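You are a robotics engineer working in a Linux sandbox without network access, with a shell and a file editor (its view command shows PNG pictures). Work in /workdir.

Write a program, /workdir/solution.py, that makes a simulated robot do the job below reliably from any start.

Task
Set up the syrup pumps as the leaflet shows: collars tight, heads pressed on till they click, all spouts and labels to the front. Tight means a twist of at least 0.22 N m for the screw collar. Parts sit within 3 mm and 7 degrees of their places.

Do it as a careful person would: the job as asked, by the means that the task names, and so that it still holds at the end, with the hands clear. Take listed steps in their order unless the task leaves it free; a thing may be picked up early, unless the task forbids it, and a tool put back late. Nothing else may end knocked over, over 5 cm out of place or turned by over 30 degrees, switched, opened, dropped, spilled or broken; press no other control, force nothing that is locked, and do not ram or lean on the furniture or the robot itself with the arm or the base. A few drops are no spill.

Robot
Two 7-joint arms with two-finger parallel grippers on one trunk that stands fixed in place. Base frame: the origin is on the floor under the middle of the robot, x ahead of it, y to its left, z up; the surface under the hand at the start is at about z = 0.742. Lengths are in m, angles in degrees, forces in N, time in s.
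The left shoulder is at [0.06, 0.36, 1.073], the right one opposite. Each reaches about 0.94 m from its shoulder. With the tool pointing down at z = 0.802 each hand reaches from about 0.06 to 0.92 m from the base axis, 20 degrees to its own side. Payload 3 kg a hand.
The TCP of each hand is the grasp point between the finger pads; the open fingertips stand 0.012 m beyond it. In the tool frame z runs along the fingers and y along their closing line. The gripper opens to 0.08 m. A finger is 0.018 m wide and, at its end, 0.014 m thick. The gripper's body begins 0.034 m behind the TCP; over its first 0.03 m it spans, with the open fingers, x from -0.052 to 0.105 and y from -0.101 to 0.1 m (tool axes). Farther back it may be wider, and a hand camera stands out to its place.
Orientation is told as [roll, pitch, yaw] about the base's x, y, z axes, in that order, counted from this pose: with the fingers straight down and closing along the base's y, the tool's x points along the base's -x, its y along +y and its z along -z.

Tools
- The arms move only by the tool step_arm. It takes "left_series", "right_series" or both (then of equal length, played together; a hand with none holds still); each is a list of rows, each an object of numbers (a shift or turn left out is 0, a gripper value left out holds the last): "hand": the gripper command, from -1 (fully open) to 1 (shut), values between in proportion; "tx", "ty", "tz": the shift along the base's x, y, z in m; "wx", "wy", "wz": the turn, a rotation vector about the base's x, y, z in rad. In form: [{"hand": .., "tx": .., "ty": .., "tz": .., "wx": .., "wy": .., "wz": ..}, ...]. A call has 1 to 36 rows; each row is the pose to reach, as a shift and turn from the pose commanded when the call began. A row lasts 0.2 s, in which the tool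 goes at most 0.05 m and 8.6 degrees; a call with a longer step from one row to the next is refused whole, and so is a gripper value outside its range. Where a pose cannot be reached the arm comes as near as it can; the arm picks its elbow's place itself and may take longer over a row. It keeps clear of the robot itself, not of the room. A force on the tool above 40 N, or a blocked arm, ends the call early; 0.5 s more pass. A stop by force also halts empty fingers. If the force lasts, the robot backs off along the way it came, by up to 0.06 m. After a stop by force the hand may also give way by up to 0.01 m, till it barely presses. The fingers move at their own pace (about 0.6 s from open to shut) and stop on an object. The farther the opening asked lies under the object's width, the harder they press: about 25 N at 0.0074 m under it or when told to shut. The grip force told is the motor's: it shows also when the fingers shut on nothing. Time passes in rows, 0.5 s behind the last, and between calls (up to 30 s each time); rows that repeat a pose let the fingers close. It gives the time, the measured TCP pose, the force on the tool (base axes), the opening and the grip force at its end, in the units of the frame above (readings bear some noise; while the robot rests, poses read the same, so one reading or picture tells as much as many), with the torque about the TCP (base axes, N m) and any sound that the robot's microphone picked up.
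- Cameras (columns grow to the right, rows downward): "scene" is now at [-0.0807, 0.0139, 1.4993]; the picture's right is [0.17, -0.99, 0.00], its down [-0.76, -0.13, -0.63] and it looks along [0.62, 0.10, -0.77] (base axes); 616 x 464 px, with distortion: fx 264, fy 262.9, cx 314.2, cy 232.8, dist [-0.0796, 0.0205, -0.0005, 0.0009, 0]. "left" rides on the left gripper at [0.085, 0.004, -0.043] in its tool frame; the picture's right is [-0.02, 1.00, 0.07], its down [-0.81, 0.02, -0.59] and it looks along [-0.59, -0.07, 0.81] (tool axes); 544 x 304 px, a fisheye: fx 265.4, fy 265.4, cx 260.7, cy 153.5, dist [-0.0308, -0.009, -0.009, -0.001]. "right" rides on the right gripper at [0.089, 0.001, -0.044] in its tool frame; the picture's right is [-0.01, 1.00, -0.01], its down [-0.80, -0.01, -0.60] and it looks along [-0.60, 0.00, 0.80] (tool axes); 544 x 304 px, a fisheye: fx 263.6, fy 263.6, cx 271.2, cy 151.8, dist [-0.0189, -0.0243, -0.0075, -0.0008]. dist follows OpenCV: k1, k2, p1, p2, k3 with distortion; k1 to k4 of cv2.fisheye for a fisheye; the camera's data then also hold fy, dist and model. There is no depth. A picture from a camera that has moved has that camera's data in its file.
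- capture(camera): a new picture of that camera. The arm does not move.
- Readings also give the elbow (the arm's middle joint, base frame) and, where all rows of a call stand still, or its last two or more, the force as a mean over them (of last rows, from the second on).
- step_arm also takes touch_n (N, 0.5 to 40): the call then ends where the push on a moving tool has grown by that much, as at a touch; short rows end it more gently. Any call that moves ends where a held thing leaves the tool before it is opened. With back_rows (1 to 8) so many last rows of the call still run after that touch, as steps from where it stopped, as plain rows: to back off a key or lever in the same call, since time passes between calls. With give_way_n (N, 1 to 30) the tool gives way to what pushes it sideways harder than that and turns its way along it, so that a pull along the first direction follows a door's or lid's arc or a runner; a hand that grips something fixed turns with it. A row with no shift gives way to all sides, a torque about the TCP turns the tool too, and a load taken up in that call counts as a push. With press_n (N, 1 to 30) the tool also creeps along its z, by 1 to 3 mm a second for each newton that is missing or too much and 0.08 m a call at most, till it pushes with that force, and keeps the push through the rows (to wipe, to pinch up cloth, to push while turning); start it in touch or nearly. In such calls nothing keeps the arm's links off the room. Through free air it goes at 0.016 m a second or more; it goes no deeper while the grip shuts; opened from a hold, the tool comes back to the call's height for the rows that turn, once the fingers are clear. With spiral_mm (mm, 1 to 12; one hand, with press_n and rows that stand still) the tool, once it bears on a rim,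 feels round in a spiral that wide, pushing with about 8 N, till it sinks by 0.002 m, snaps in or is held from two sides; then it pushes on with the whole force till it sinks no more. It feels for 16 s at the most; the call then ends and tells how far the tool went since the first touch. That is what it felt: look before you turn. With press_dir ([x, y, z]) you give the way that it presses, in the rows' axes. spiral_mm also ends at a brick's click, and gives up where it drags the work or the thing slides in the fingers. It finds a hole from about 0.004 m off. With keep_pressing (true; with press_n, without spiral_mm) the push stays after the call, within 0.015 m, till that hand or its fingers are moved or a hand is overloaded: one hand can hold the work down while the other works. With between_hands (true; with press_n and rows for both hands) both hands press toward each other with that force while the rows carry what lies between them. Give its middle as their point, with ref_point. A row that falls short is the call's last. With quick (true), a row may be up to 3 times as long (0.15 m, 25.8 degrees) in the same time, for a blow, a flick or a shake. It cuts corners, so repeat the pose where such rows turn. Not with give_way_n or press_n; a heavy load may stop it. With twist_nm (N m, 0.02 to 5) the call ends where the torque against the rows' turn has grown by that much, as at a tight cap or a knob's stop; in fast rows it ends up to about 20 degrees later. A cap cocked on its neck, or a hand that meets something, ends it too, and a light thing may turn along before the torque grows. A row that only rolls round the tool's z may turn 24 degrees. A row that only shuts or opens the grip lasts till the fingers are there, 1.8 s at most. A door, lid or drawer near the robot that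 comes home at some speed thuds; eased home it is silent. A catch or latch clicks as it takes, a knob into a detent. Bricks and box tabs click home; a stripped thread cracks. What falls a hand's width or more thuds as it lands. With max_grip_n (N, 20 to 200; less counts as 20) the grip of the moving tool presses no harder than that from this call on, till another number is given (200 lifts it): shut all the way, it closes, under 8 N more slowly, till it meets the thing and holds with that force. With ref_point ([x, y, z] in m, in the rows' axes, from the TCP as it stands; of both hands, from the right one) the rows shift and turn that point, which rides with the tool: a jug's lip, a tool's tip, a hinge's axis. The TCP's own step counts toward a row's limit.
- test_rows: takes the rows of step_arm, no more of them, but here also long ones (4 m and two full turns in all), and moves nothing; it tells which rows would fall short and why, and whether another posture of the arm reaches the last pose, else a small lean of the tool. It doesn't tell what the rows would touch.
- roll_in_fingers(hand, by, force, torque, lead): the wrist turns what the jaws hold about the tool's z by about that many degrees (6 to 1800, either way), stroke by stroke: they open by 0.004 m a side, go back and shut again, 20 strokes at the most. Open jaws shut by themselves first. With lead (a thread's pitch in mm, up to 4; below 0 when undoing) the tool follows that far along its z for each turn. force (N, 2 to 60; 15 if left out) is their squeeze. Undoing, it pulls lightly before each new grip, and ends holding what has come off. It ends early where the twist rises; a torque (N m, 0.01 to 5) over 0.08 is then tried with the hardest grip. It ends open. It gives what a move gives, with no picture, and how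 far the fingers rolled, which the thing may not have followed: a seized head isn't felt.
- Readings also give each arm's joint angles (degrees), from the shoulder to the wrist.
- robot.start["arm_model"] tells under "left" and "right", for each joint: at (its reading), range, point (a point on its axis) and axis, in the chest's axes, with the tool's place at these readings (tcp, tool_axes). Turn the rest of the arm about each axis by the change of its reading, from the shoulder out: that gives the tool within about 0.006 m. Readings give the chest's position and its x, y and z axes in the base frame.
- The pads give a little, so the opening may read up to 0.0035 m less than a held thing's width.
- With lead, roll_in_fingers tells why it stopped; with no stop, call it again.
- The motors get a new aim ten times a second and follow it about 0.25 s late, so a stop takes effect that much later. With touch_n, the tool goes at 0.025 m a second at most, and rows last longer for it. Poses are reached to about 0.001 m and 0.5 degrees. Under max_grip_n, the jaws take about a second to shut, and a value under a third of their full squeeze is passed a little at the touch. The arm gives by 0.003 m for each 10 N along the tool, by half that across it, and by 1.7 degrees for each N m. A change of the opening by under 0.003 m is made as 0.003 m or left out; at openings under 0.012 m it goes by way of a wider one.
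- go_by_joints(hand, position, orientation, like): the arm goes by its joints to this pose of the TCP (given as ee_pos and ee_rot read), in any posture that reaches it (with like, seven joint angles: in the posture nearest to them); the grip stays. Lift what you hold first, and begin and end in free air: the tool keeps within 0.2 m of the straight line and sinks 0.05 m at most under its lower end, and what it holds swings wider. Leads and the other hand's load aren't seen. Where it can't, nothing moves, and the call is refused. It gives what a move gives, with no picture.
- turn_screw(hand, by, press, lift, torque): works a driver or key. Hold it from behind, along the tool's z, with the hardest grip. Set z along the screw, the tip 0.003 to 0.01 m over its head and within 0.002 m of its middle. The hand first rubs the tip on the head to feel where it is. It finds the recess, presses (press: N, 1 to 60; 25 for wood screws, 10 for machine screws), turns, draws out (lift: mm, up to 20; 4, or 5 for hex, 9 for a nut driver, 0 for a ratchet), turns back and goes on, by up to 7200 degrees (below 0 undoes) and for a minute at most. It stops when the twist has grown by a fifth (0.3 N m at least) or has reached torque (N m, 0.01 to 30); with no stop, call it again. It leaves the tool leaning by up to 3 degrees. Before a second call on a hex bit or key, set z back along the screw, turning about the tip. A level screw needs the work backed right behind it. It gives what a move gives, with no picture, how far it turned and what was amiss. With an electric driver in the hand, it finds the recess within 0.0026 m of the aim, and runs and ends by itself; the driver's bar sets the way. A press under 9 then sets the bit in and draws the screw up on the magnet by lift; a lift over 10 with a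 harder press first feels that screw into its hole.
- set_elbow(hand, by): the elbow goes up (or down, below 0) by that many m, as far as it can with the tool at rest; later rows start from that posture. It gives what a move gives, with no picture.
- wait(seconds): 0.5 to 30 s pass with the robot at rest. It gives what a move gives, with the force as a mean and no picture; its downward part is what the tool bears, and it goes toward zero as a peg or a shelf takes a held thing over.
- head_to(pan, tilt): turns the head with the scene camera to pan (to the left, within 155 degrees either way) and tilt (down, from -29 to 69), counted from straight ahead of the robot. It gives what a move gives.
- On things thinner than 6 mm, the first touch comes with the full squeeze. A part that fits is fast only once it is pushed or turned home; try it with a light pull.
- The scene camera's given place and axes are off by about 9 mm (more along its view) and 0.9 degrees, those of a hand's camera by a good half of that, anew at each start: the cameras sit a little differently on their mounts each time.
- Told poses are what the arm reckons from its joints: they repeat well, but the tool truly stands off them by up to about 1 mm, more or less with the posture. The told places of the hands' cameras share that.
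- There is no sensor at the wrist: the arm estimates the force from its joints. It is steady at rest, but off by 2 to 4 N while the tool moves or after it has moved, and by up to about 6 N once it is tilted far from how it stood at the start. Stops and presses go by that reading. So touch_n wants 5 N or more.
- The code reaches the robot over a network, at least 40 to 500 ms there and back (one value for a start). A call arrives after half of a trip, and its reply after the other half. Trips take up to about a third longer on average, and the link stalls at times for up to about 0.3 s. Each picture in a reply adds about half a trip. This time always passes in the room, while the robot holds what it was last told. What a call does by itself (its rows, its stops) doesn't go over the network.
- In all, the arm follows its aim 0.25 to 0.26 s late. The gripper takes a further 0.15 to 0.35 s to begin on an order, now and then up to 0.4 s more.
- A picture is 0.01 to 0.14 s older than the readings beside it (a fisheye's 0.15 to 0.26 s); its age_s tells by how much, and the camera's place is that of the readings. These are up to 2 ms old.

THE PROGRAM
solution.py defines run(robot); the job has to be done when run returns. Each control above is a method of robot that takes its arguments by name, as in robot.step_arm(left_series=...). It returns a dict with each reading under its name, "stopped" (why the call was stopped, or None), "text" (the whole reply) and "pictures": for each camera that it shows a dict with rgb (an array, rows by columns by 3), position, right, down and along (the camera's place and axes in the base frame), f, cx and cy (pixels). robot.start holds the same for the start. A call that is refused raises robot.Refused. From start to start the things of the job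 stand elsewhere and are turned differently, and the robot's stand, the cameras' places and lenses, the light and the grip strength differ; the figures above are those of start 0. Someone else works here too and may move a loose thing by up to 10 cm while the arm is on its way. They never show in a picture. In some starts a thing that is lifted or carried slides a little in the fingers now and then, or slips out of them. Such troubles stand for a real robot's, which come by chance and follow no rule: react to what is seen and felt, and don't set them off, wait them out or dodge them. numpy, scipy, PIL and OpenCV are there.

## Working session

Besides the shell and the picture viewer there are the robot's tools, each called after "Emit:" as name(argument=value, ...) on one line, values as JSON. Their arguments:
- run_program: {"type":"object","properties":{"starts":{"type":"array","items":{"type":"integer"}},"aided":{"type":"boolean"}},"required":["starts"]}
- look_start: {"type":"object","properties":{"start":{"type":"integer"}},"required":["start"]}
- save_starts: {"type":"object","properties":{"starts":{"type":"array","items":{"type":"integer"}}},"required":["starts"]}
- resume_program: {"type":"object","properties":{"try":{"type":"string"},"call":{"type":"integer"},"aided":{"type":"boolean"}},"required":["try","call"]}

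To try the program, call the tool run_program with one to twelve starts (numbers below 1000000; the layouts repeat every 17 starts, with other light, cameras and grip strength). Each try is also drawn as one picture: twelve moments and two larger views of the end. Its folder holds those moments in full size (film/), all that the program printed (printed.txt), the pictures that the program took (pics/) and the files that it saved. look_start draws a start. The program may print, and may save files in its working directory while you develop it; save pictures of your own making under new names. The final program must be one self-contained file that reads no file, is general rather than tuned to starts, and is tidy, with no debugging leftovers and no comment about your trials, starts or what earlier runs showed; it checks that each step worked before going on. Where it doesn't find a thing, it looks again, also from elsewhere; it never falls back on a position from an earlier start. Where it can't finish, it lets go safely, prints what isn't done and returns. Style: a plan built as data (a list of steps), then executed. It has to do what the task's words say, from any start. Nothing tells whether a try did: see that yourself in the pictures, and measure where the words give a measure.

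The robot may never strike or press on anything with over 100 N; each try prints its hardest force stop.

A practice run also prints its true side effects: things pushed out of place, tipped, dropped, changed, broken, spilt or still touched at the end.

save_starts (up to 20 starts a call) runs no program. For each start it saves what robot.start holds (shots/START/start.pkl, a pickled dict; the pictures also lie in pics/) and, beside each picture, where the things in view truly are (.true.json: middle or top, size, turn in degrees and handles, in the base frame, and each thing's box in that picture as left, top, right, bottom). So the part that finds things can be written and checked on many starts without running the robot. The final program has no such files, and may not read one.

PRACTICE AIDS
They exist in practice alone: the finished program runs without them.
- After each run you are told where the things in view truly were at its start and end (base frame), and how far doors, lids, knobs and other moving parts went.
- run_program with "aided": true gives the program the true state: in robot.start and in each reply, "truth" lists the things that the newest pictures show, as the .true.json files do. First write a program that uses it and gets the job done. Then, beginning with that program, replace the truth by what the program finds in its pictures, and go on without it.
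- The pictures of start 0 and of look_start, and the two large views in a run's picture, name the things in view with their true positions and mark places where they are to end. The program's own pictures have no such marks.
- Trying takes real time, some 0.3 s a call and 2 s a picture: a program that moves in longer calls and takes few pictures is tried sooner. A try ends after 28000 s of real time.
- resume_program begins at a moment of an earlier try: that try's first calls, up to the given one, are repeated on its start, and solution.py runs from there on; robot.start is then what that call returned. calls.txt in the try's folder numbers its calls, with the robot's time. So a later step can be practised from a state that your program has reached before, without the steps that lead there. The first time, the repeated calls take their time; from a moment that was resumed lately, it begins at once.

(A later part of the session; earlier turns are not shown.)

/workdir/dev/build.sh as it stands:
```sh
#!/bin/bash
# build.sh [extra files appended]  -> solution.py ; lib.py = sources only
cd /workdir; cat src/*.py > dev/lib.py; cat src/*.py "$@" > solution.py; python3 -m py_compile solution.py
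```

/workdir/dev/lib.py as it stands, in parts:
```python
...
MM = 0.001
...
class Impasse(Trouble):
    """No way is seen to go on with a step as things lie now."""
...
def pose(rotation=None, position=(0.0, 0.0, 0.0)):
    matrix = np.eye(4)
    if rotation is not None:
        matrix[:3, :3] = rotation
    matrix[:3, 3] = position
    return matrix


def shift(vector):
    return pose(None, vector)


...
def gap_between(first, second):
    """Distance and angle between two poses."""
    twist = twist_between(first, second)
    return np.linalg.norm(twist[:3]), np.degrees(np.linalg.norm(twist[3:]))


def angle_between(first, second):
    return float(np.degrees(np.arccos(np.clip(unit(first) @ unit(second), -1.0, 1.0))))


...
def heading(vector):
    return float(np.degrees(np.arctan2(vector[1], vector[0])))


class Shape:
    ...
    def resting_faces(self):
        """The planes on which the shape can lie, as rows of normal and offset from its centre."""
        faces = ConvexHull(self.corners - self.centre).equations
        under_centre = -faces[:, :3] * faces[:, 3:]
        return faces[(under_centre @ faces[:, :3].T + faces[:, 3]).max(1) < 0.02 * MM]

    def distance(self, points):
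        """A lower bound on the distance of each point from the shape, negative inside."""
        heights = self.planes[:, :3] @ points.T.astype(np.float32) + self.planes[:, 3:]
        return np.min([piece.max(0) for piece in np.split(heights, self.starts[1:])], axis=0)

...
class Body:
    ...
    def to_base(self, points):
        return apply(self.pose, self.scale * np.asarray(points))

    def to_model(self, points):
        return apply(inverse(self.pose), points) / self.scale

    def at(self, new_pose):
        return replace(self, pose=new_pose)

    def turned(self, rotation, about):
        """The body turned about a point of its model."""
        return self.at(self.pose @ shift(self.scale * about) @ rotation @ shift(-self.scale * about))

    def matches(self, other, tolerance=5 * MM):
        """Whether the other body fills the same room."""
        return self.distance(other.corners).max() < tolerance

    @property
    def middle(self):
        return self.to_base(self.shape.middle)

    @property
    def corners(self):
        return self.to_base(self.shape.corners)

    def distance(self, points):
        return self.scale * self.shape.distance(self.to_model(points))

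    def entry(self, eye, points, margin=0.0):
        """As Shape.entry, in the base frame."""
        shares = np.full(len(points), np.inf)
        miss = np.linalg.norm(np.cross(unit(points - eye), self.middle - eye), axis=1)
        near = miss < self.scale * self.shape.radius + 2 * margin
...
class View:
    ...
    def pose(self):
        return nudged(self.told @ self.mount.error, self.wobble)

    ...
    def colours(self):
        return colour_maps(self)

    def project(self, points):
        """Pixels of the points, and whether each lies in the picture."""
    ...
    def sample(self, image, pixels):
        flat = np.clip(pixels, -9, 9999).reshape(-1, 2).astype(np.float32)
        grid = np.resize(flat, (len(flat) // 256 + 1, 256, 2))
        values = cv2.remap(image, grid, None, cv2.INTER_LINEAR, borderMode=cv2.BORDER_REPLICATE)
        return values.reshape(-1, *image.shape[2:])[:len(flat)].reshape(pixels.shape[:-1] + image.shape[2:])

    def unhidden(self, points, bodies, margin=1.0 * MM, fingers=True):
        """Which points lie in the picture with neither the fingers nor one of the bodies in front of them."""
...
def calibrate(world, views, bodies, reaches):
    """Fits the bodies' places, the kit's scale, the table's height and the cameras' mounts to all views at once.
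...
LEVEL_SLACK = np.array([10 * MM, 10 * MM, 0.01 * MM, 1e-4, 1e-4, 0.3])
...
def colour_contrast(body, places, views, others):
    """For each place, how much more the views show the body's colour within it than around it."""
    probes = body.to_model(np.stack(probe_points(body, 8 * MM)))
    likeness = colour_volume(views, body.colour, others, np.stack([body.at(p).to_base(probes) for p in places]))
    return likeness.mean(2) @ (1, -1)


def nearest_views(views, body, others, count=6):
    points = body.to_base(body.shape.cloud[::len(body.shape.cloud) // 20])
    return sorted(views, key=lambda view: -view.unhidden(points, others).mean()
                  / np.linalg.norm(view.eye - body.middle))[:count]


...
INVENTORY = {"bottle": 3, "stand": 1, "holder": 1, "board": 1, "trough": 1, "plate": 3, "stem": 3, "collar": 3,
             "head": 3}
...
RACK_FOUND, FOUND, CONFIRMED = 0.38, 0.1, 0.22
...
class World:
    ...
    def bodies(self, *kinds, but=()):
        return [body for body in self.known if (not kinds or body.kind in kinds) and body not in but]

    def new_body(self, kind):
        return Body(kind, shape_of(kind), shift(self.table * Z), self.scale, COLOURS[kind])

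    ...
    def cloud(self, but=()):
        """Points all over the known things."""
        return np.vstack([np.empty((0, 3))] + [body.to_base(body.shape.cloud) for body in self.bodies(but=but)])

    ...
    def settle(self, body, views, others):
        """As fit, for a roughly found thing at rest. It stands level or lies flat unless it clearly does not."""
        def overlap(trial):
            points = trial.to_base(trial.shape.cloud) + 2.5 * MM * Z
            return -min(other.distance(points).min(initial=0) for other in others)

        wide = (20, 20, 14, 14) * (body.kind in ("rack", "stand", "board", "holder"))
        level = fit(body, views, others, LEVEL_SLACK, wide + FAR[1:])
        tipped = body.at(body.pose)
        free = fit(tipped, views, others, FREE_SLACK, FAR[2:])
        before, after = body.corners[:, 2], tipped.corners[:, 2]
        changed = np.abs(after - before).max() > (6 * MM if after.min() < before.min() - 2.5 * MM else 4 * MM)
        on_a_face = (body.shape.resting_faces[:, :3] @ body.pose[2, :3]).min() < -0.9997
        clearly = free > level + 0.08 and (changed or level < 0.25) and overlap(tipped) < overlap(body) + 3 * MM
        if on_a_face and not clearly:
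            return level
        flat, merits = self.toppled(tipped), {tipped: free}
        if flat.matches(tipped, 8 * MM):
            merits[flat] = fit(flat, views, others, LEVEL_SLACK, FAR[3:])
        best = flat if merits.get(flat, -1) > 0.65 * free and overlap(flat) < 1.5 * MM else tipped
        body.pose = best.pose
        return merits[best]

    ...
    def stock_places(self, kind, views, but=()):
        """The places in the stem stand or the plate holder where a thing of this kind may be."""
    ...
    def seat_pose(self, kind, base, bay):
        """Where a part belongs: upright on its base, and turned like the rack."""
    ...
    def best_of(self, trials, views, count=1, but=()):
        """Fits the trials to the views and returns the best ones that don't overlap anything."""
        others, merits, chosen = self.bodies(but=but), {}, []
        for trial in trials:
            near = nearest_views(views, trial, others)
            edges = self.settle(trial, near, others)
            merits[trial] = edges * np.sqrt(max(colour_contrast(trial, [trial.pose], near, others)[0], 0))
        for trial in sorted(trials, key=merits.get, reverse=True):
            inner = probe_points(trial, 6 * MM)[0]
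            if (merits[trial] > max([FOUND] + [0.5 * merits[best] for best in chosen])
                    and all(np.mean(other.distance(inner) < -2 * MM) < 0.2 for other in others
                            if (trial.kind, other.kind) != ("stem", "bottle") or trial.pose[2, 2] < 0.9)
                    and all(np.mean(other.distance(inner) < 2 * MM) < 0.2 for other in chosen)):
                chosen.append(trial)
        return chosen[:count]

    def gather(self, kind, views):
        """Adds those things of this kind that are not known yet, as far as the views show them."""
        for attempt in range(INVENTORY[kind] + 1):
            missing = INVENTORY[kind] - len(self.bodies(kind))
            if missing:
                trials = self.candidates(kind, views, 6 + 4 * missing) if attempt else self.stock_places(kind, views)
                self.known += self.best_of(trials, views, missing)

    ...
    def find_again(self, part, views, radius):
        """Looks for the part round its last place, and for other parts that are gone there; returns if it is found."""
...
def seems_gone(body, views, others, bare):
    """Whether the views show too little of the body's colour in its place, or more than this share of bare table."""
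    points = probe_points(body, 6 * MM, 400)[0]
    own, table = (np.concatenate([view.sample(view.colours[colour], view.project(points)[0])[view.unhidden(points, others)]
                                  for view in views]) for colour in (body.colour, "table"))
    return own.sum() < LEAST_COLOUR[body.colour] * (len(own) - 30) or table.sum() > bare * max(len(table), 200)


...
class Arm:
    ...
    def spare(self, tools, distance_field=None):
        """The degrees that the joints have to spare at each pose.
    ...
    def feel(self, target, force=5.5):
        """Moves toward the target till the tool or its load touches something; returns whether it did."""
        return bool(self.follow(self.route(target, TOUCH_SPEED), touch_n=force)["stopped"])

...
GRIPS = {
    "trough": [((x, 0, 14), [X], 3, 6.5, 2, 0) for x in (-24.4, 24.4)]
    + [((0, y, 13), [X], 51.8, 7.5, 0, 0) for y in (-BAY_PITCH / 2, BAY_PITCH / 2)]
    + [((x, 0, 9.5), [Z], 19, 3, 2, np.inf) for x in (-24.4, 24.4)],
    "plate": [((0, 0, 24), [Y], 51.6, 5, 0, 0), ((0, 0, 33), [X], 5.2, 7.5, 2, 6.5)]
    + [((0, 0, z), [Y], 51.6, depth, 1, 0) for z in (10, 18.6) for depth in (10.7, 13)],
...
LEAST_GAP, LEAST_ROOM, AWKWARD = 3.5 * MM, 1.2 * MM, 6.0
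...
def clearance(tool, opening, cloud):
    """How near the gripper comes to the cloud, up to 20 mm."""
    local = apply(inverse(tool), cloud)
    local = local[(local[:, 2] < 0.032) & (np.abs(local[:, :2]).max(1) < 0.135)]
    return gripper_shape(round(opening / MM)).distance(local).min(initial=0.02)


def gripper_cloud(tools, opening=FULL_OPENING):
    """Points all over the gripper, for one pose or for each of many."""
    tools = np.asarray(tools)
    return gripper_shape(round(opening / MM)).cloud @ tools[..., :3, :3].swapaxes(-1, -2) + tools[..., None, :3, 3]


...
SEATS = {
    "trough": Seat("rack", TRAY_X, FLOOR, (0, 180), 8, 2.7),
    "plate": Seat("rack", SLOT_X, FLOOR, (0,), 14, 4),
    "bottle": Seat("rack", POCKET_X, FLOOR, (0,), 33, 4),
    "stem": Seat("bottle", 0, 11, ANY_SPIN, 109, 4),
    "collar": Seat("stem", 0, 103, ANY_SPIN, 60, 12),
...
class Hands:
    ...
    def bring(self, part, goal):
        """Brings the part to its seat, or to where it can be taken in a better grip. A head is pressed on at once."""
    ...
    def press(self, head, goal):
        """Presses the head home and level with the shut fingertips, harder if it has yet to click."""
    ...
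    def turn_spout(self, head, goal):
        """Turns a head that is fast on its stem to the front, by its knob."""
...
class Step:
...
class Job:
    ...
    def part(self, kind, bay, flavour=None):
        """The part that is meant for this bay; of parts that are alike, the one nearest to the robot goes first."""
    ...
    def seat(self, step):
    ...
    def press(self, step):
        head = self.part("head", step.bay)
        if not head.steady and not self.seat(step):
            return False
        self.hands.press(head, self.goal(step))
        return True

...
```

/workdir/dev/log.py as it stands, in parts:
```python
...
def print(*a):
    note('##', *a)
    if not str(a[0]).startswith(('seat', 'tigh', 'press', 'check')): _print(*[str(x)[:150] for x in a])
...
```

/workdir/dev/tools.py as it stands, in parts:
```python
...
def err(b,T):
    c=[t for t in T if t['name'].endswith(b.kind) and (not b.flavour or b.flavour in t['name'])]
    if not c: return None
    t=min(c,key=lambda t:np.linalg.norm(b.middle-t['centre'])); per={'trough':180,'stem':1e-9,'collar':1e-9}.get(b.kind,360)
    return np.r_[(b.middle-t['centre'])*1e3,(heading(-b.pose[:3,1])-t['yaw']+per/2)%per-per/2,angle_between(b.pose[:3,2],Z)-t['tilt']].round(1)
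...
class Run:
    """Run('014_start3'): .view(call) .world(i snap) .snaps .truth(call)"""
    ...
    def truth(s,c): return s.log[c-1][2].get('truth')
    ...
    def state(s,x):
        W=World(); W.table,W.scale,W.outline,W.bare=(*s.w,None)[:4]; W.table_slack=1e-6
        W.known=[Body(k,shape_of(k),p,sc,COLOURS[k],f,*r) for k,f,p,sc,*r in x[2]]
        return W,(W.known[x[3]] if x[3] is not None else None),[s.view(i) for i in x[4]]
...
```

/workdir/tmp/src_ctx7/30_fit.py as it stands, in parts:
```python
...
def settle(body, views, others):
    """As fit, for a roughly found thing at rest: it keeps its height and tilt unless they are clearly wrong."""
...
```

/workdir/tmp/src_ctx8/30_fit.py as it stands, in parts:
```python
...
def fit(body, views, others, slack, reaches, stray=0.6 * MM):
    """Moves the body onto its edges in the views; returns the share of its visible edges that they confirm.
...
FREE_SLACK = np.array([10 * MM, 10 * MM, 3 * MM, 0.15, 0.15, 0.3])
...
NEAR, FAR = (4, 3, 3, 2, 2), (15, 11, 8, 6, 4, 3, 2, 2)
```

```bash
cd /workdir && dev/e <<'E'
sub('40','''        body.steady = self.settle(seen, views, others) > CONFIRMED and not seems_gone(seen, views, others, bare=0.015)
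''','''        merit = self.settle(seen, views, others)
        if body.fast and seems_gone(seen, views, others, bare=0.015):
            merit = fit(seen, views, others, FREE_SLACK, FAR[2:])
        body.steady = merit > CONFIRMED and not seems_gone(seen, views, others, bare=0.015)
''')
sub('40','''        """Looks for the part round its last place, and for other parts that are gone there; returns if it is found."""''',
 '''        """Looks for the part round its last place, and for whatever else is gone there; returns if it is found."""''')
sub('40','filter(within, self.bodies(*GRIPS, but=[part]))','filter(within, self.bodies(*INVENTORY, but=[part]))')
sub('40','queue, found = [part, *gone], {}','queue, found = sorted([part, *gone], key=lambda body: body.kind in SEATS), {}')
sub('40','''        return [self.new_body(kind).at(self.seat_pose(kind, base, bay))
                for base in self.bodies(SEATS[kind].base, but=but) for bay in range(3 if base.kind == "rack" else 1)]''',
'''        bases = self.bodies(SEATS[kind].base, but=but) if kind in SEATS else []
        return [self.new_body(kind).at(self.seat_pose(kind, base, bay))
                for base in bases for bay in range(3 if base.kind == "rack" else 1)]''')
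sub('40','''# The share of a part that has to show its colour.
LEAST_COLOUR = {"vivid": 0.08, "white": 0.18, "dark": 0.5}''','''# The share of a thing that has to show its colour.
LEAST_COLOUR = {"vivid": 0.08, "white": 0.18, "dark": 0.5, "wood": 0.0}''')
sub('80','''    plan += [Step(action, "head", bay) for bay in range(3) for action in ("seat", "press")]''','''    plan += [Step(action, "head", bay) for action in ("seat", "press") for bay in range(3)]''')
sub('80','''        if not part.fast:
            self.hands.bring(part, goal)
        elif part.kind == "head":
            self.hands.turn_spout(part, goal)
            self.hands.press(part, goal)
            part.pose, part.steady = goal, False
        else:
            raise Impasse(f"the {part.kind} is fast, but not in its place")
        return False
''','''        if not part.fast:
            self.hands.bring(part, goal)
            return part.fast
        if part.kind != "head":
            raise Impasse(f"the {part.kind} is fast, but not in its place")
        self.hands.turn_spout(part, goal)
        self.hands.press(part, goal)
        part.pose, part.steady = goal, False
        return False
''')
sub('80','''    def seat(self, step):
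''','''    def seat(self, step):
        """Whether the part is seen in its seat or has clicked there; else it is worked on, and looked at again."""
''')
sub('80','if not head.steady and not self.seat(step):','if not (head.fast or head.steady or self.seat(step)):')
sub('80','if not collar.steady and not self.seat(step):','if not (collar.steady or self.seat(step)):')
sub('70','''        if not arm.feel(shift(-28 * MM * Z) @ tool):
''','''        if not arm.feel(shift(-28 * MM * Z) @ tool):
            head.fast = False
''')
E
cat src/30_fit.py src/35_search.py; awk 'length>120{print FILENAME":"FNR": "length}' src/*.py
```

```text
# ---------------------------------------------------------------------------------------------- edge fitting

@dataclass
class Edges:
    """Points on a body's edges as one picture shows them."""
    points: np.ndarray      # in the base frame
    pixels: np.ndarray
    normals: np.ndarray     # across the edge in the picture, outward on an outline
    gains: np.ndarray       # pixels along the normal for each m that the point moves
    outline: np.ndarray     # whether the body ends here


def visible_edges(body, view, others, inner=False, limit=260):
    """Points on the body's outline and, if asked, on its inner edges."""
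    shape, eye = body.shape, view.eye
    sight = body.to_model(eye) - shape.edge_points
    facing = np.einsum("nij,nj->ni", shape.edge_normals, sight) > 0
    sharp = np.einsum("ni,ni->n", shape.edge_normals[:, 0], shape.edge_normals[:, 1]) < 0.5
    rim = facing[:, 0] != facing[:, 1]
    chosen = np.flatnonzero(rim | (sharp & facing[:, 0] & inner))
    outward = unit(shape.edge_normals[chosen].sum(1)) @ body.pose[:3, :3].T
    points = body.to_base(shape.edge_points[chosen])
    across = unit(np.cross(shape.edge_directions[chosen] @ body.pose[:3, :3].T, points - eye))
    across *= np.where(np.einsum("ni,ni->n", across, outward) < 0, -1, 1)[:, None]
    probes = points + 0.4 * MM * np.where(rim[chosen, None], across, outward)
    own = body.entry(eye, probes)
    keep = np.flatnonzero(own > 1 if inner else np.isinf(own))
    keep = keep[view.unhidden(probes[keep] + 1.5 * MM * unit(eye - probes[keep]), others, 0.5 * MM,
                              fingers=body is not view.pads)]
    keep = keep[::len(keep) // (limit * (3 if inner else 1)) + 1]
    points, across = points[keep], across[keep]
    pixels = view.project(points)[0]
    slopes = (view.project(points[:, None] + 0.1 * MM * np.eye(3))[0] - pixels[:, None]) / (0.1 * MM)
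    along = np.einsum("nij,ni->nj", slopes, np.cross(across, points - eye))
    normals = unit(along[:, ::-1] * (1, -1))
    normals *= np.where(np.einsum("nij,ni,nj->n", slopes, across, normals) < 0, -1, 1)[:, None]
    return Edges(points, pixels, normals, np.einsum("nij,nj->ni", slopes, normals), np.isinf(own[keep]))


def match_edges(body, view, edges, reach):
    """How many pixels along its normal each edge lies in the picture, and how clear it is there (0 to 1)."""
    steps = np.arange(-reach - 2.0, reach + 2.1, 0.5)
    line = edges.pixels[:, None] + steps[:, None] * edges.normals[:, None]
    aside = 1.5 * (edges.normals[:, ::-1] * (1, -1))[:, None]
    profile = sum(view.sample(view.light, line + side * aside) for side in (-1, 0, 1)) / 3
    change = np.linalg.norm(profile[:, 4:-2] - profile[:, 2:-4], axis=-1)
    before, peak, after = change[:, :-2], change[:, 1:-1], change[:, 2:]
    logs = np.log(profile ** (1 / GAMMA) + 25)
    contrast = np.linalg.norm(logs[:, 6:-2] - logs[:, 2:-6], axis=-1)
    own = view.sample(view.colours[body.colour] - view.colours["table"], line)
    if body.colour == "dark":
        own = 0.3 * own - logs @ (-1, 0.7, 2)
    right_way = np.where(edges.outline[:, None], np.clip(0.4 + 1.2 * (own[:, :-8] - own[:, 8:]), 0.1, 1), 1)
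    merit = ((peak >= before) & (peak > after)) * right_way * contrast ** 2 / (contrast ** 2 + 0.09 ** 2)
    offsets = steps[4:-4]
    best = np.argmax(merit ** 2 * contrast ** 0.3 * np.exp(-(offsets / reach) ** 2), axis=1)
    at = np.arange(len(best)), best
    bend = np.minimum(before[at] - 2 * peak[at] + after[at], -1e-6)
    return offsets[best] + np.clip(0.25 * (before[at] - after[at]) / bend, -0.5, 0.5), merit[at]


def edge_equations(body, view, others, reach):
    """Edges, their offsets in the picture, and robust weights."""
    inner = body.kind in ("rack", "trough") and reach <= 3
    edges = visible_edges(body, view, [other for other in others if other is not body], inner)
    offsets, merit = match_edges(body, view, edges, reach)
    return edges, offsets, merit / (1 + (offsets / (0.3 * reach)) ** 2)


def motion_rows(edges, pivot):
    """How each edge offset answers to a twist about the pivot."""
    return np.hstack([edges.gains, np.cross(edges.points - pivot, edges.gains)])


def fit(body, views, others, slack, reaches, stray=0.6 * MM):
    """Moves the body onto its edges in the views; returns the share of its visible edges that they confirm.

    slack is how far each part of a twist may be expected to go (or their covariance), and stray how far the body
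    may seem to lie off in a single view."""
    start, strays, confirmed = body.pose, np.zeros((len(views), 3)), 0.0
    prior = np.eye(6 + strays.size) / stray ** 2
    prior[:6, :6] = np.linalg.inv(np.diag(np.square(slack)) if np.ndim(slack) == 1 else slack)
    for reach in reaches:
        normal, pull = prior.copy(), prior @ np.r_[twist_between(body.pose, start), -strays.ravel()]
        seen = confirmed = 0.0
        for i, view in enumerate(views):
            edges, offsets, weights = edge_equations(body.at(shift(strays[i]) @ body.pose), view, others, reach)
            rows = np.hstack([motion_rows(edges, body.pose[:3, 3]), edges.gains])
            where = np.r_[:6, 6 + 3 * i:9 + 3 * i]
            normal[np.ix_(where, where)] += EDGE_TRUST * rows.T @ (rows * weights[:, None])
            pull[where] += EDGE_TRUST * rows.T @ (offsets * weights)
            seen, confirmed = seen + len(weights), confirmed + weights.sum()
        step = np.linalg.solve(normal, pull)
        body.pose, strays = nudged(body.pose, step[:6]), strays + step[6:].reshape(-1, 3)
        confirmed /= max(seen, 12)
    return confirmed


def calibrate(world, views, bodies, reaches):
    """Fits the bodies' places, the kit's scale, the table's height and the cameras' mounts to all views at once.

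    Each hand's own finger pads help, since they are where the tool is."""
    mounts = list({id(view.mount): view.mount for view in views}.values())
    column = {id(thing): 2 + 6 * i for i, thing in enumerate([*mounts, *views, *bodies])}
    size = 2 + 6 * len(column)

    def block(thing):
        return column[id(thing)] + np.arange(6)

    for reach in reaches:
        normal, pull = np.zeros((size, size)), np.zeros(size)
        normal[[0, 1], [0, 1]] = 1 / np.square([0.03, world.table_slack])
        priors = [(m, MOUNT_SLACK, twist_between(m.error, pose())) for m in mounts]
        priors += [(view, WOBBLE_SLACK, -view.wobble) for view in views]
        priors += [(body, LEVEL_SLACK, np.zeros(6)) for body in bodies]
        for thing, slack, wish in priors:
            normal[block(thing), block(thing)] += 1 / slack ** 2
            pull[block(thing)] += wish / slack ** 2
        for view, body in itertools.product(views, bodies):
            edges, offsets, weights = edge_equations(body, view, world.bodies(), reach)
            camera = -motion_rows(edges, view.eye)
            growth = np.einsum("ni,ni->n", edges.gains, edges.points - (*body.pose[:2, 3], world.table))
            rows = np.column_stack([growth, edges.gains[:, 2], camera @ np.kron(np.eye(2), view.told[:3, :3]),
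                                    camera, motion_rows(edges, body.pose[:3, 3])])
            where = np.r_[0, 1, block(view.mount), block(view), block(body)]
            normal[np.ix_(where, where)] += EDGE_TRUST * rows.T @ (rows * weights[:, None])
            pull[where] += EDGE_TRUST * rows.T @ (offsets * weights)
        for view in (view for view in views if view.pads):
            edges, offsets, weights = edge_equations(view.pads, view, [], reach + 2)
            rows, where = -motion_rows(edges, view.eye), block(view.mount)
            offsets, rows = offsets + rows @ view.wobble, rows @ np.kron(np.eye(2), view.told[:3, :3])
            normal[np.ix_(where, where)] += PAD_TRUST * rows.T @ (rows * weights[:, None])
            pull[where] += PAD_TRUST * rows.T @ (offsets * weights)
        step = np.linalg.solve(normal, pull)
        world.resize(1 + step[0], step[1])
        for mount in mounts:
            mount.error = nudged(mount.error, step[block(mount)])
        for view in views:
            view.wobble = view.wobble + step[block(view)]
        for body in bodies:
            body.pose = nudged(body.pose, step[block(body)] * (1, 1, 0, 0, 0, 1))


EDGE_TRUST, PAD_TRUST = 0.25, 0.08
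MOUNT_SLACK = np.array([4 * MM] * 3 + [0.008] * 3)
WOBBLE_SLACK = np.array([0.3 * MM] * 3 + [0.0008] * 3)
LEVEL_SLACK = np.array([10 * MM, 10 * MM, 0.01 * MM, 1e-4, 1e-4, 0.3])
FREE_SLACK = np.array([10 * MM, 10 * MM, 3 * MM, 0.15, 0.15, 0.3])
STILL_SLACK = np.array([0.8 * MM, 0.8 * MM, 0.01 * MM, 1e-4, 1e-4, 0.012])
NEAR, FAR = (4, 3, 3, 2, 2), (15, 11, 8, 6, 4, 3, 2, 2)



# ---------------------------------------------------------------------------------------------- searching

def colour_volume(views, colour, blockers, grid):
    """How well all the views that see a grid point agree on the colour there."""
    total, weight = np.zeros(grid.shape[:-1], np.float32), np.zeros(grid.shape[:-1], np.float32)
    for view in views:
        pixels, inside = view.project(grid)
        distance = np.linalg.norm(grid[inside] - view.eye, axis=-1)
        maps = np.dstack([np.sqrt(view.colours[colour]), view.depth_map(blockers, colour)])
        likeness, free = view.sample(maps, pixels[inside]).T
        seen = (distance < free) * 0.3 / np.maximum(distance, 0.2)
        total[inside] += seen * likeness
        weight[inside] += seen
    return (total / (weight + 0.15)) ** 3


def probe_points(body, margin, count=70):
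    """Points just inside and well outside the body, for telling its colour from its surroundings."""
    shape = body.shape
    inner, around = (body.to_base(shape.skin + depth * shape.skin_normals) for depth in (-1.5 * MM, margin))
    low, high = inner[:, 2].min() - 2 * MM, inner[:, 2].max() + 2 * MM
    around = around[(around[:, 2] > low) & (around[:, 2] < high)]
    for drop in np.arange(0, high - low, margin):
        around = around[body.distance(around - drop * Z) > 0.7 * margin]
    picker = np.random.default_rng(0)
    return picker.choice(inner, count), picker.choice(around, count)


def search(body, rests, yaws, views, blockers, region, cell):
    """Likely poses of the body with their scores, best first: rest poses, turned and shifted within the region."""
    probes = [probe_points(body.at(rest), max(6 * MM, 1.7 * cell)) for rest in rests]
    everything = np.vstack([points for both in probes for points in both])
    pad = int(np.linalg.norm(everything[:, :2], axis=1).max() / cell) + 2
    floor, storey = everything[:, 2].min(), 1.5 * cell
    xs, ys = (np.arange(low - pad * cell, high + pad * cell, cell) for low, high in zip(*region))
    zs = np.arange(floor, everything[:, 2].max() + storey, storey)
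    grid = np.stack(np.meshgrid(zs, xs, ys, indexing="ij"), -1)[..., [1, 2, 0]].astype(np.float32)
    volume = colour_volume(views, body.colour, blockers, grid)
    width, length = len(xs) - 2 * pad, len(ys) - 2 * pad
    found = []
    for rest, (inner, around) in zip(rests, probes):
        scores = np.zeros((len(yaws), width, length), np.float32)
        for score, yaw in zip(scores, yaws):
            for points, gather in ((inner, np.add), (around, np.subtract)):
                cells = (apply(turn(Z, yaw), points) - floor * Z) / (cell, cell, storey) + (pad, pad, 0)
                for i, j, k in cells.round().astype(int):
                    gather(score, volume[k, i:i + width, j:j + length], out=score)
        best = scores.max(0) / len(inner)
        peaks = np.argwhere((best == ndimage.maximum_filter(best, 9)) & (best > 0.04))
        found += [(best[i, j], shift((xs[i + pad], ys[j + pad], 0)) @ turn(Z, yaws[scores[:, i, j].argmax()]) @ rest)
                  for i, j in peaks]
    return sorted(found, key=lambda entry: -entry[0])


def tumbled(body, views, blockers, low, high, count=6):
    """Likely poses of a body that may lean in any way within the box: random ones, varied toward its colour."""
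    shape, picker, cell = body.shape, np.random.default_rng(0), np.cbrt(np.prod(high - low) / 6e5)
    grid = np.stack(np.meshgrid(*map(np.arange, low, high, [cell] * 3), indexing="ij"), -1).astype(np.float32)
    volume = colour_volume(views, body.colour, blockers, grid) + 1e-6
    likely = volume > 0.02
    volume[likely] *= np.min([other.distance(grid[likely]) for other in blockers], axis=0) > -1 * MM
    centre, some = shape.centre, picker.choice(len(shape.skin), 90)
    probes = body.scale * (shape.skin[some] - centre) + np.multiply.outer((-1.5 * MM, 7 * MM), shape.skin_normals[some])

    def scores(twists):
        turns = Rotation.from_rotvec(twists[..., 3:].reshape(-1, 3)).as_matrix()
        points = probes @ turns.swapaxes(1, 2)[:, None] + twists[..., :3].reshape(-1, 1, 1, 3)
        likeness = ndimage.map_coordinates(volume, np.moveaxis(points - low, -1, 0) / cell, order=1)
        return (likeness.mean(2) @ (1, -0.6)).reshape(twists.shape[:-1])

    odds = volume.ravel().astype(float) ** 2
    twists = np.hstack([picker.choice(grid.reshape(-1, 3), 8000, p=odds / odds.sum()),
                        Rotation.from_quat(picker.normal(size=(8000, 4))).as_rotvec()])
    twists = twists[np.argsort(-scores(twists))[:80]]
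    for spread in np.geomspace(1, 0.1, 14):
        steps = picker.normal(size=(80, 30, 6)) * np.linspace(0, spread, 30)[:, None] * np.repeat((0.012, 0.6), 3)
        twists += steps[np.arange(80), scores(twists[:, None] + steps).argmax(1)]
    chosen = []
    for twist in twists[np.argsort(-scores(twists))]:
        trial = body.at(nudged(pose(), twist) @ shift(-body.scale * centre))
        if len(chosen) < count and not any(map(trial.matches, chosen)):
            chosen.append(trial)
    return chosen


def with_look_alikes(trials):
    """The trials, and the bottles among them also in the turns that colours alone don't tell apart."""
    bottles = [trial for trial in trials if trial.kind == "bottle"]
    return trials + [trial.turned(turned, about=50 * MM * Z) for trial in bottles
                     for turned in ([turn(Z, 30), turn(Z, 60)] if trial.pose[2, 2] > 0.9 else [turn(X, 180)])]


def colour_contrast(body, places, views, others):
    """For each place, how much more the views show the body's colour within it than around it."""
    probes = body.to_model(np.stack(probe_points(body, 8 * MM)))
    likeness = colour_volume(views, body.colour, others, np.stack([body.at(p).to_base(probes) for p in places]))
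    return likeness.mean(2) @ (1, -1)


def nearest_views(views, body, others, count=6):
    points = body.to_base(body.shape.cloud[::len(body.shape.cloud) // 20])
    return sorted(views, key=lambda view: -view.unhidden(points, others).mean()
                  / np.linalg.norm(view.eye - body.middle))[:count]

src/25_colour.py:33: 124
src/40_world.py:323: 123
src/55_planning.py:62: 123
src/60_rig.py:103: 122
src/60_rig.py:158: 122
```

```bash
cd /workdir && grep -n "return part.fast\|\"wood\": 0.0\|head.fast = False\|overlap(tipped)\|opening - 4 \* MM" src/*.py | cut -c1-150; for x in 25_colour:33 40_world:323 55_planning:62 60_rig:103 60_rig:158; do sed -n "${x#*:},+1p" src/${x%:*}.py; done; cat tmp/ts.py | head -40; cat dev/par.sh; cat dev/drop.py
```

```text
src/40_world.py:36:LEAST_COLOUR = {"vivid": 0.08, "white": 0.18, "dark": 0.5, "wood": 0.0}
src/40_world.py:102:        clearly = free > level + 0.08 and (changed or level < 0.25) and overlap(tipped) < overlap(body) + 3 * MM
src/70_handling.py:160:            if arm.opening < opening - 4 * MM or abs(arm.reading("wrist_force") @ arm.pose[:3, 1]) > CLINGING_FORCE:
src/70_handling.py:283:            head.fast = False
src/80_plan.py:80:            return part.fast
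    share = np.bincount(stretches.ravel(), ((tint < 0.05) & (logs[..., 2] > -0.6)).ravel()) / np.bincount(stretches.ravel())
    return (share > 0.2)[stretches] & (stretches > 0)
    own, table = (np.concatenate([view.sample(view.colours[colour], view.project(points)[0])[view.unhidden(points, others)]
                                  for view in views]) for colour in (body.colour, "table"))
    return clearance(getting.tool, getting.width + 4 * LEAST_GAP, gripper_cloud(giving.tool, giving.width + 2 * LEAST_GAP))

        """A close, clear picture of the points from another side than the earlier ones, or of a face with this normal."""
        middle, others = points.mean(0), self.world.bodies(but=but)
        options = [(min(spare / 30, 1) + 50 * clearance(shift(-5 * MM * Z) @ tool, 0, world.cloud(but=[rack])), arm, tool)
                   for arm in self.arms for spare, tool in zip(arm.spare(tools), tools)]
import sys; sys.path.insert(0,'/workdir/dev')
from tools import *
def cases(name):
    r=Run(name); seen={}
    for i,x in enumerate(r.snaps[:-1]):
        if x[1]!='search_for': continue
        nxt=[c for c in r.caps if x[0]<c<=r.snaps[i+1][0]]
        n=len(nxt)-len([c for c in r.snaps[i+1][4] if c>x[0]])
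        if n!=5 and not (r.snaps[i+1][1]=='search_for' and len(nxt)==5): continue
        W,p,v=r.state((*x[:4],[],*x[5:])); calls=list(x[4])+nxt[:5]
        T={tuple(t["centre"]):t for c in calls[-5:] for t in r.truth(c) or [] if t['name'].endswith(p.kind) and (not p.flavour or p.flavour in t['name'])}
        T=[t for t in T.values() if all(np.linalg.norm(b.middle-t['centre'])>.012 for b in W.bodies(p.kind,but=[p]))]
        if not T: continue
        t=min(T,key=lambda t:np.linalg.norm(p.middle-t['centre']))
        if np.abs(p.middle-t['centre'])[:2].max()>.13: continue
        key=(p.kind,tuple(np.round(t['centre'],2)))
        seen[key]=seen.get(key,0)+1
        if seen[key]>1: continue
        yield r,x[0],W,p,calls,t
if __name__=='__main__':
  for name in sys.argv[1:]:
    for r,c,W,p,calls,t in cases(name):
        views=[r.view(k) for k in calls]; s=p.middle[:2]; t0=time.process_time()
        W.find_again(p,views,.13); e=err(p,[t])
        if p.kind in('plate','collar'): e[4]=min(abs(e[4]),abs(e[4]+2*t['tilt']-180))
        bad=np.abs(e[:3]).max()>4 or abs(e[4])>10
        print('BAD' if bad else 'ok ',name,c,p.kind,'tilt',t['tilt'],'foot %.0f'%((t['foot_top_z'][0]-W.table)*1e3),e.round(0),'%.0fs'%(time.process_time()-t0),flush=True)
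#!/bin/bash
# par.sh script args... : splits args over two processes
export OMP_NUM_THREADS=1 OPENBLAS_NUM_THREADS=1; s=$1; shift; a=("$@"); h=$(( (${#a[@]}+1)/2 ))
python3 $s ${a[@]:0:$h} > tmp/o1 2>&1 & python3 $s ${a[@]:$h} > tmp/o2 2>&1; wait; cat tmp/o1; grep -q Traceback tmp/o1 || cat tmp/o2


# ---- development fault injection: the fingers open once for most parts, part way up or across
_dice = np.random.default_rng(); _dropped = set(); LIMIT[:] = [380, 3200]; ODDS = {'trough': .8, 'plate': .9, 'bottle': .6, 'stem': .7, 'collar': .8, 'head': .9}
TIPPED = {}
_cross = Rig.cross
def _dropping(s, arm, target, alone=True):
    part = arm.load
    if part is not None and id(part) not in _dropped:
        _dropped.add(id(part))
        if _dice.uniform() < ODDS[part.kind]:
            way = s.skyway(arm, target); up = way[0][2, 3] - arm.pose[2, 3]; h = min(_dice.uniform(.04, .17), up)
            arm.move(shift(h * Z) @ arm.pose); share = 0
            if h == up and _dice.uniform() < .5:
                share = _dice.uniform(0, .8); _cross(s, arm, way[int(share * len(way))], alone)
            if part.kind in TIPPED:
                spot = s.world.free_places(part)[0][:3, 3] * (1, 1, 0) + (s.world.table + TIPPED[part.kind][0]) * Z
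                tools = [shift(spot) @ turn(Z, y) @ turn(*TIPPED[part.kind][1:]) @ arm.grip.tool for y in range(0, 360, 20)]
                s.travel = lambda a, t: (_cross(s, a, t), s.descend(a, t)); s.travel(arm, tools[np.argmax(arm.spare(tools, s.world.distance_field([part])) + _dice.uniform(0, 25, 18))]); del s.travel
            note('INJECT', part.kind, round(h * 1e3), round(share, 2))
            arm.load = None; arm.set_opening(min(arm.opening + .012, .08)); part.lost = True
            raise Trouble(f'the {part.kind} was let fall')
    return _cross(s, arm, target, alone)
Rig.cross = _dropping
```

```bash
cd /workdir && awk 'length>120{print FILENAME":"FNR": "length}' src/*.py; dev/e <<'E'
sub('25','''    share = np.bincount(stretches.ravel(), ((tint < 0.05) & (logs[..., 2] > -0.6)).ravel()) / np.bincount(stretches.ravel())
''','''    typical = (tint < 0.05) & (logs[..., 2] > -0.6)
    share = np.bincount(stretches.ravel(), typical.ravel()) / np.bincount(stretches.ravel())
''')
sub('40','''    own, table = (np.concatenate([view.sample(view.colours[colour], view.project(points)[0])[view.unhidden(points, others)]
                                  for view in views]) for colour in (body.colour, "table"))
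''','''    sights = [(view, view.project(points)[0], view.unhidden(points, others)) for view in views]
    own, table = (np.concatenate([view.sample(view.colours[colour], pixels)[seen] for view, pixels, seen in sights])
                  for colour in (body.colour, "table"))
''')
sub('55','''    return clearance(getting.tool, getting.width + 4 * LEAST_GAP, gripper_cloud(giving.tool, giving.width + 2 * LEAST_GAP))
''','''    giver = gripper_cloud(giving.tool, giving.width + 2 * LEAST_GAP)
    return clearance(getting.tool, getting.width + 4 * LEAST_GAP, giver)
''')
sub('60','''"""A close, clear picture of the points from another side than the earlier ones, or of a face with this normal."""''','''"""A close, clear picture of the points from another side than the earlier ones, or from where they face."""''')
sub('60','''        options = [(min(spare / 30, 1) + 50 * clearance(shift(-5 * MM * Z) @ tool, 0, world.cloud(but=[rack])), arm, tool)
                   for arm in self.arms for spare, tool in zip(arm.spare(tools), tools)]
''','''        rooms = [clearance(shift(-5 * MM * Z) @ tool, 0, world.cloud(but=[rack])) for tool in tools]
        options = [(min(spare / 30, 1) + 50 * room, arm, tool)
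                   for arm in self.arms for spare, room, tool in zip(arm.spare(tools), rooms, tools)]
''')
E
awk 'length>120{print FILENAME":"FNR": "length}' src/*.py; timeout 560 dev/par.sh tmp/ts.py 025_start11 025_start12 025_start13 031_start38 031_start41 025_start18 025_start19 025_start33 031_start49 | grep -c . ; cat tmp/o1 tmp/o2 | grep -v "^ok" | cut -c1-140; grep start41 tmp/o1
```

```text
src/25_colour.py:33: 124
src/40_world.py:323: 123
src/55_planning.py:62: 123
src/60_rig.py:103: 122
src/60_rig.py:158: 122
75
BAD 025_start11 120 plate tilt 180 foot 9 [  0.  -0.  -4. 179.   0.] 5s
BAD 025_start18 1728 head tilt 58 foot -15 [ -0.   0.  -1. -11.  17.] 8s
BAD 025_start33 418 bottle tilt 16 foot 146 [  4.  -0. -73.  -7. -16.] 7s
```

```bash
cd /workdir && dev/p <<'E'
r=Run('031_start41')
s=[x for x in r.snaps if x[1]=='survey'][0]; W,_,_=r.state(s)
V=[r.view(c) for c in r.caps if c<=s[0]]
calibrate(W,V,W.bodies('rack'),(3,3,2,2))
W.known=[b for b in W.known if b.kind not in ('plate','stem','collar','head')]
W.gather('plate',V)
T=[t for c in r.caps if c<=s[0] for t in r.truth(c) or []]
for b in W.bodies('plate'): print(err(b,T).round(1))
x=[x for x in r.snaps if x[1]=='search_for'][0]; W,p,v=r.state((*x[:4],[],*x[5:])); calls=list(x[4])+[c for c in r.caps if c>x[0]][:5]
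print(heading(W.bodies('holder')[0].pose[:3,0]), W.bodies('holder')[0].middle)
t0=time.process_time(); W.find_again(p,[r.view(c) for c in calls],.13); print(err(p,r.truth(calls[-1])).round(1), time.process_time()-t0)
print(heading(W.bodies('holder')[0].pose[:3,0]), W.bodies('holder')[0].middle)
E
cat tmp/src_ctx8/*.py > dev/lib.py; timeout 400 dev/par.sh tmp/ts.py 025_start11 025_start18 | grep -v "^ok" | cut -c1-140; dev/build.sh dev/log.py
```

```text
[   3.2    2.5   -3.5 -171.9   27.6]
[ -1.5  -0.4  -0.5 179.1   0. ]
[ -0.2  -0.   -0.5 178.7   0. ]
17.007937395340804 [ 0.55963419 -0.41638788  0.74829388]
[   0.1    0.2   -0.5 -179.2    0. ] 15.257172571
152.7838108331147 [ 0.584976   -0.39678985  0.74681501]
BAD 025_start11 120 plate tilt 180 foot 9 [  0.  -0.  -4. 179.   0.] 5s
BAD 025_start18 1728 head tilt 58 foot -15 [ -0.   0.  -1. -11.  17.] 8s
```

```bash
cd /workdir && dev/p <<'E'
r=Run('031_start41')
s=[x for x in r.snaps if x[1]=='survey'][0]; W,_,_=r.state(s)
V=[r.view(c) for c in r.caps if c<=s[0]]
calibrate(W,V,W.bodies('rack'),(3,3,2,2))
W.known=[b for b in W.known if b.kind not in ('plate','stem','collar','head')]
T=[t for c in r.caps if c<=s[0] for t in r.truth(c) or []]
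O=W.bodies()
ov=lambda b:(-min(o.distance(b.to_base(b.shape.cloud)+2.5*MM*Z).min(initial=0) for o in O)*1e3, max(np.mean(o.distance(b.to_base(b.shape.cloud))<-1*MM) for o in O))
for b in W.stock_places('plate',V):
    if abs(b.middle[1]+.417)>.02: continue
    near=nearest_views(V,b,O); c=b.at(b.pose)
    l=fit(b,near,O,LEVEL_SLACK,FAR[1:]); t=b.at(b.pose); f=fit(t,near,O,FREE_SLACK,FAR[2:]); m=W.settle(c,near,O)
    print('%.2f'%l,err(b,T).round(1),np.round(ov(b),2),'| %.2f'%f,err(t,T).round(1),np.round(ov(t),2),'| %.2f'%m,err(c,T).round(0),colour_contrast(c,[c.pose],near,O).round(2))
E
```

```text
0.27 [   2.1    1.4    3.8 -177.9   26.2] [7.07 0.31] | 0.25 [  6.    1.5  -0.9 176.2  30.1] [7.09 0.32] | 0.25 [  6.   2.  -1. 176.  30.] [0.13]
0.26 [   1.2    1.8    3.7 -174.7   26.2] [7.12 0.31] | 0.29 [  5.1   1.7  -1.1 178.6  29.1] [6.96 0.32] | 0.29 [  5.   2.  -1. 179.  29.] [0.16]
0.19 [  -4.4   12.6    3.6 -169.1   26.2] [6.82 0.27] | 0.25 [   3.2    2.5   -3.5 -171.9   27.6] [7.46 0.26] | 0.25 [   3.    2.   -4. -172.   28.] [0.21]
0.15 [  -6.7   28.     3.5 -166.3   26.2] [7.12 0.28] | 0.25 [  -3.8   28.7   -3.  -170.6   26.3] [7.1  0.27] | 0.25 [  -4.   29.   -3. -171.   26.] [0.02]
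```

```bash
cd /workdir && dev/e <<'E'
sub('40','''        wide = (20, 20, 14, 14) * (body.kind in ("rack", "stand", "board", "holder"))
        level = fit(body, views, others, LEVEL_SLACK, wide + FAR[1:])
''','''        if body.kind not in SEATS:
            return fit(body, views, others, LEVEL_SLACK, (20, 20, 14, *FAR))
        level = fit(body, views, others, LEVEL_SLACK, FAR[1:])
''')
E
cat > tmp/tsv.py <<'E'
import sys; sys.path.insert(0,'/workdir/dev')
from tools import *
for name in sys.argv[1:]:
    r=Run(name); s=[x for x in r.snaps if x[1]=='survey'][0]; W,_,_=r.state(s); old={b.kind:b for b in W.known}
    V=[r.view(c) for c in r.caps if c<=s[0]]; T=[t for c in r.caps if c<=s[0] for t in r.truth(c) or []]
    calibrate(W,V,W.bodies('rack'),(3,3,2,2)); W.known=W.bodies('rack','leaflet')
    for k in INVENTORY: W.gather(k,V)
    out=[f'{k} {len(W.bodies(k))}' for k in INVENTORY if len(W.bodies(k))!=INVENTORY[k]]
    for b in W.known[2:]:
        if b.kind in SEATS:
            e=err(b,T)
            if np.abs(e[:3]).max()>2.5 or abs(e[4])>5: out.append(f'{b.kind} {e.round(0)}')
        else:
            d,a=gap_between(b.pose,old[b.kind].pose) if b.kind in old else (1,1)
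            if d>.003 or 3<a<177: out.append(f'{b.kind} changed {d*1e3:.0f} {a:.0f} (old tilt {angle_between(old.get(b.kind,b).pose[:3,2],Z):.0f})')
    print(name,out,flush=True)
E
timeout 570 dev/par.sh tmp/tsv.py $(cd runs; ls -d 031* 029*)
```

```text
029_start39 []
029_start42 []
029_start45 ['board changed 6 11 (old tilt 11)']
029_start46 []
029_start52 []
029_start53 []
031_start37 []
031_start38 []
031_start40 ['board changed 4 8 (old tilt 8)', 'plate [   4.   -0.    0. -178.    0.]']
031_start41 ['holder changed 7 26 (old tilt 26)']
031_start43 []
031_start44 []
031_start47 ['plate [  0.  -0.  -3. 179.   6.]']
031_start48 ['board changed 4 15 (old tilt 15)']
031_start49 ['board changed 6 3 (old tilt 3)']
031_start50 []
031_start51 ['plate [ 0. -0. -4. -1.  6.]']
```

```bash
cd /workdir && dev/p <<'E'
for name in ('031_start40','031_start47','031_start51'):
  r=Run(name)
  s=[x for x in r.snaps if x[1]=='survey'][0]; W,_,_=r.state(s)
  V=[r.view(c) for c in r.caps if c<=s[0]]
  calibrate(W,V,W.bodies('rack'),(3,3,2,2))
  W.known=[b for b in W.known if b.kind not in ('plate','stem','collar','head')]
  T=[t for c in r.caps if c<=s[0] for t in r.truth(c) or []]
  O=W.bodies(); W.gather('plate',V); bad=max(W.bodies('plate'),key=lambda b:np.abs(err(b,T)[:3]).max()); W.known=O
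  ov=lambda b:-min(o.distance(b.to_base(b.shape.cloud)+2.5*MM*Z).min(initial=0) for o in O)*1e3
  print(name, min(T,key=lambda t:np.linalg.norm(bad.middle-t['centre']))['name'])
  for b in W.stock_places('plate',V):
    if np.linalg.norm(b.middle-bad.middle)>.014: continue
    near=nearest_views(V,b,O); c=b.at(b.pose); e0=err(b,T)[:2].round(1)
    l=fit(b,near,O,LEVEL_SLACK,FAR[1:]); t=b.at(b.pose); f=fit(t,near,O,FREE_SLACK,FAR[2:]); m=W.settle(c,near,O)
    print(e0,'%.2f'%l,err(b,T).round(1),np.round(ov(b),1),'| %.2f'%f,err(t,T).round(1),np.round(ov(t),1),'| %.2f'%m,colour_contrast(c,[c.pose],near,O).round(2))
E
for s in 40 47 51; do dev/L 031_start$s 44 200 110 | grep -E "plate|confirm|remeasure|measure_load" | sed -n '4,$p' | grep -A3 "STEP.*honey" ; done
```

```text
031_start40 honey plate
[ 1.3 -8.7] 0.37 [   4.    -1.1    0.1 -179.2    0. ] 2.4 | 0.51 [  2.7   0.3  -0.8 179.8   7.3] -0.0 | 0.37 [0.61]
[ 1.1 -1.4] 0.36 [   3.8   -0.6    0.1 -178.8    0. ] 2.4 | 0.50 [  3.1  -0.   -1.  179.4   5.9] 0.5 | 0.36 [0.63]
[1. 6.] 0.36 [   3.7   -0.4    0.1 -178.5    0. ] 2.4 | 0.53 [  2.8   0.3  -0.9 179.9   6.8] 0.1 | 0.36 [0.65]
031_start47 honey plate
[  0.6 -11.7] 0.36 [  0.2  -0.9  -0.3 176.5   0. ] 1.8 | 0.42 [  0.1  -0.6  -3.3 178.3   6.3] 1.5 | 0.36 [0.7]
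[-0.5 -4.6] 0.37 [  0.1  -0.6  -0.3 176.8   0. ] 1.6 | 0.41 [  0.1  -0.5  -3.3 178.3   6.1] 1.3 | 0.37 [0.7]
[-1.6  2.5] 0.37 [  0.1  -0.5  -0.3 177.    0. ] 1.5 | 0.43 [ -0.1  -0.7  -3.2 178.8   7.2] 1.1 | 0.37 [0.7]
[-2.7  9.6] 0.36 [  0.5  -0.3  -0.3 177.9   0. ] 1.5 | 0.41 [  0.1  -0.6  -3.3 178.4   6.3] 1.4 | 0.36 [0.71]
031_start51 honey plate
[-1.8 -6. ] 0.46 [ 0.6 -0.1  0.1 -1.   0. ] 0.1 | 0.50 [-0.2 -0.3 -3.5 -1.4  7.1] 1.6 | 0.46 [0.55]
[0.2 1.7] 0.46 [ 0.6 -0.   0.1 -1.   0. ] 0.1 | 0.49 [-0.2 -0.3 -3.5 -1.4  6.9] 1.5 | 0.46 [0.56]
[2.2 9.4] 0.44 [ 0.7  0.   0.1 -1.   0. ] 0.2 | 0.49 [-0.2 -0.3 -3.5 -1.4  7. ] 1.6 | 0.44 [0.56]
[131] STEP seat honey plate (bay 3) t 326 cpu 73
[139] confirm True 0.53 0.58 0.74 moved 0.6 0.0 err 2.2 -0.8 0.1 yaw -178 tilt 0/0
[143] confirm True 0.48 0.68 0.75 moved 0.5 0.2 err 1.7 -0.9 0.1 yaw 1 tilt 0/0
[148] measure_load 0.64 0.83 0.73 max 0.83 moved 0.5 0.0 err -0.6 -0.3 -0.6 yaw 2 tilt 0/0
[148] STEP seat honey plate (bay 3) t 401 cpu 91
[152] confirm True 0.48 0.41 0.82 max 0.82 moved 0.4 0.1 err 0.2 -0.4 -3.3 yaw 179 tilt 6/0
[156] confirm True 0.5 0.51 0.75 max 0.75 moved 0.7 0.0 err 0.8 -0.2 -3.3 yaw -1 tilt 6/0
[161] measure_load 0.21 0.87 0.83 max 0.88 moved 4.1 0.1 err -2.4 -0.5 1.3 yaw -1 tilt 0/6
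[164] STEP seat honey plate (bay 3) t 403 cpu 101
[168] confirm True 0.45 0.43 0.73 max 0.73 moved 0.3 0.0 err 0.3 -0.0 -3.7 yaw -1 tilt 7/0
[174] confirm True 0.34 0.43 0.71 max 0.71 moved 0.4 0.0 err -0.1 0.1 -3.7 yaw -1 tilt 7/0
[179] measure_load 0.13 0.82 0.8 max 0.82 moved 4.4 0.3 err 1.5 -0.4 -0.1 yaw -0 tilt 0/7
```

```bash
cd /workdir && dev/e <<'E'
sub('10','''    def distance(self, points):
        return self.scale * self.shape.distance(self.to_model(points))
''','''    @property
    def on_a_face(self):
        """Whether one of the faces on which it can rest is level and at the bottom."""
        return (self.shape.resting_faces[:, :3] @ self.pose[2, :3]).min() < -0.9997

    def distance(self, points):
        return self.scale * self.shape.distance(self.to_model(points))
''')
sub('40','''        on_a_face = (body.shape.resting_faces[:, :3] @ body.pose[2, :3]).min() < -0.9997
''','')
sub('40','if on_a_face and not clearly','if body.on_a_face and not clearly')
sub('40','edges = self.settle(trial, near, others)','edges = self.settle(trial, near, others) * (1 if trial.on_a_face else 0.85)')
E
timeout 200 dev/par.sh tmp/tsv.py 031_start47 031_start51 031_start43 031_start38;  timeout 450 dev/par.sh tmp/ts.py 025_start11 025_start12 025_start13 031_start38 031_start41 025_start18 025_start19 025_start33 031_start49 | grep -c . ; cat tmp/o1 tmp/o2 | grep -v "^ok" | cut -c1-140
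```

```text
031_start47 ['plate [  0.  -0.  -3. 179.   6.]']
031_start51 []
031_start43 []
031_start38 []
75
BAD 025_start11 120 plate tilt 180 foot 9 [  0.  -0.  -4. 179.   0.] 4s
BAD 025_start18 1728 head tilt 58 foot -15 [ -0.   0.  -1. -11.  17.] 7s
BAD 025_start33 418 bottle tilt 16 foot 146 [  4.  -0. -73.  -7. -16.] 7s
```

```bash
cd /workdir && dev/build.sh dev/log.py dev/drop.py
```

```text
(no output)
```

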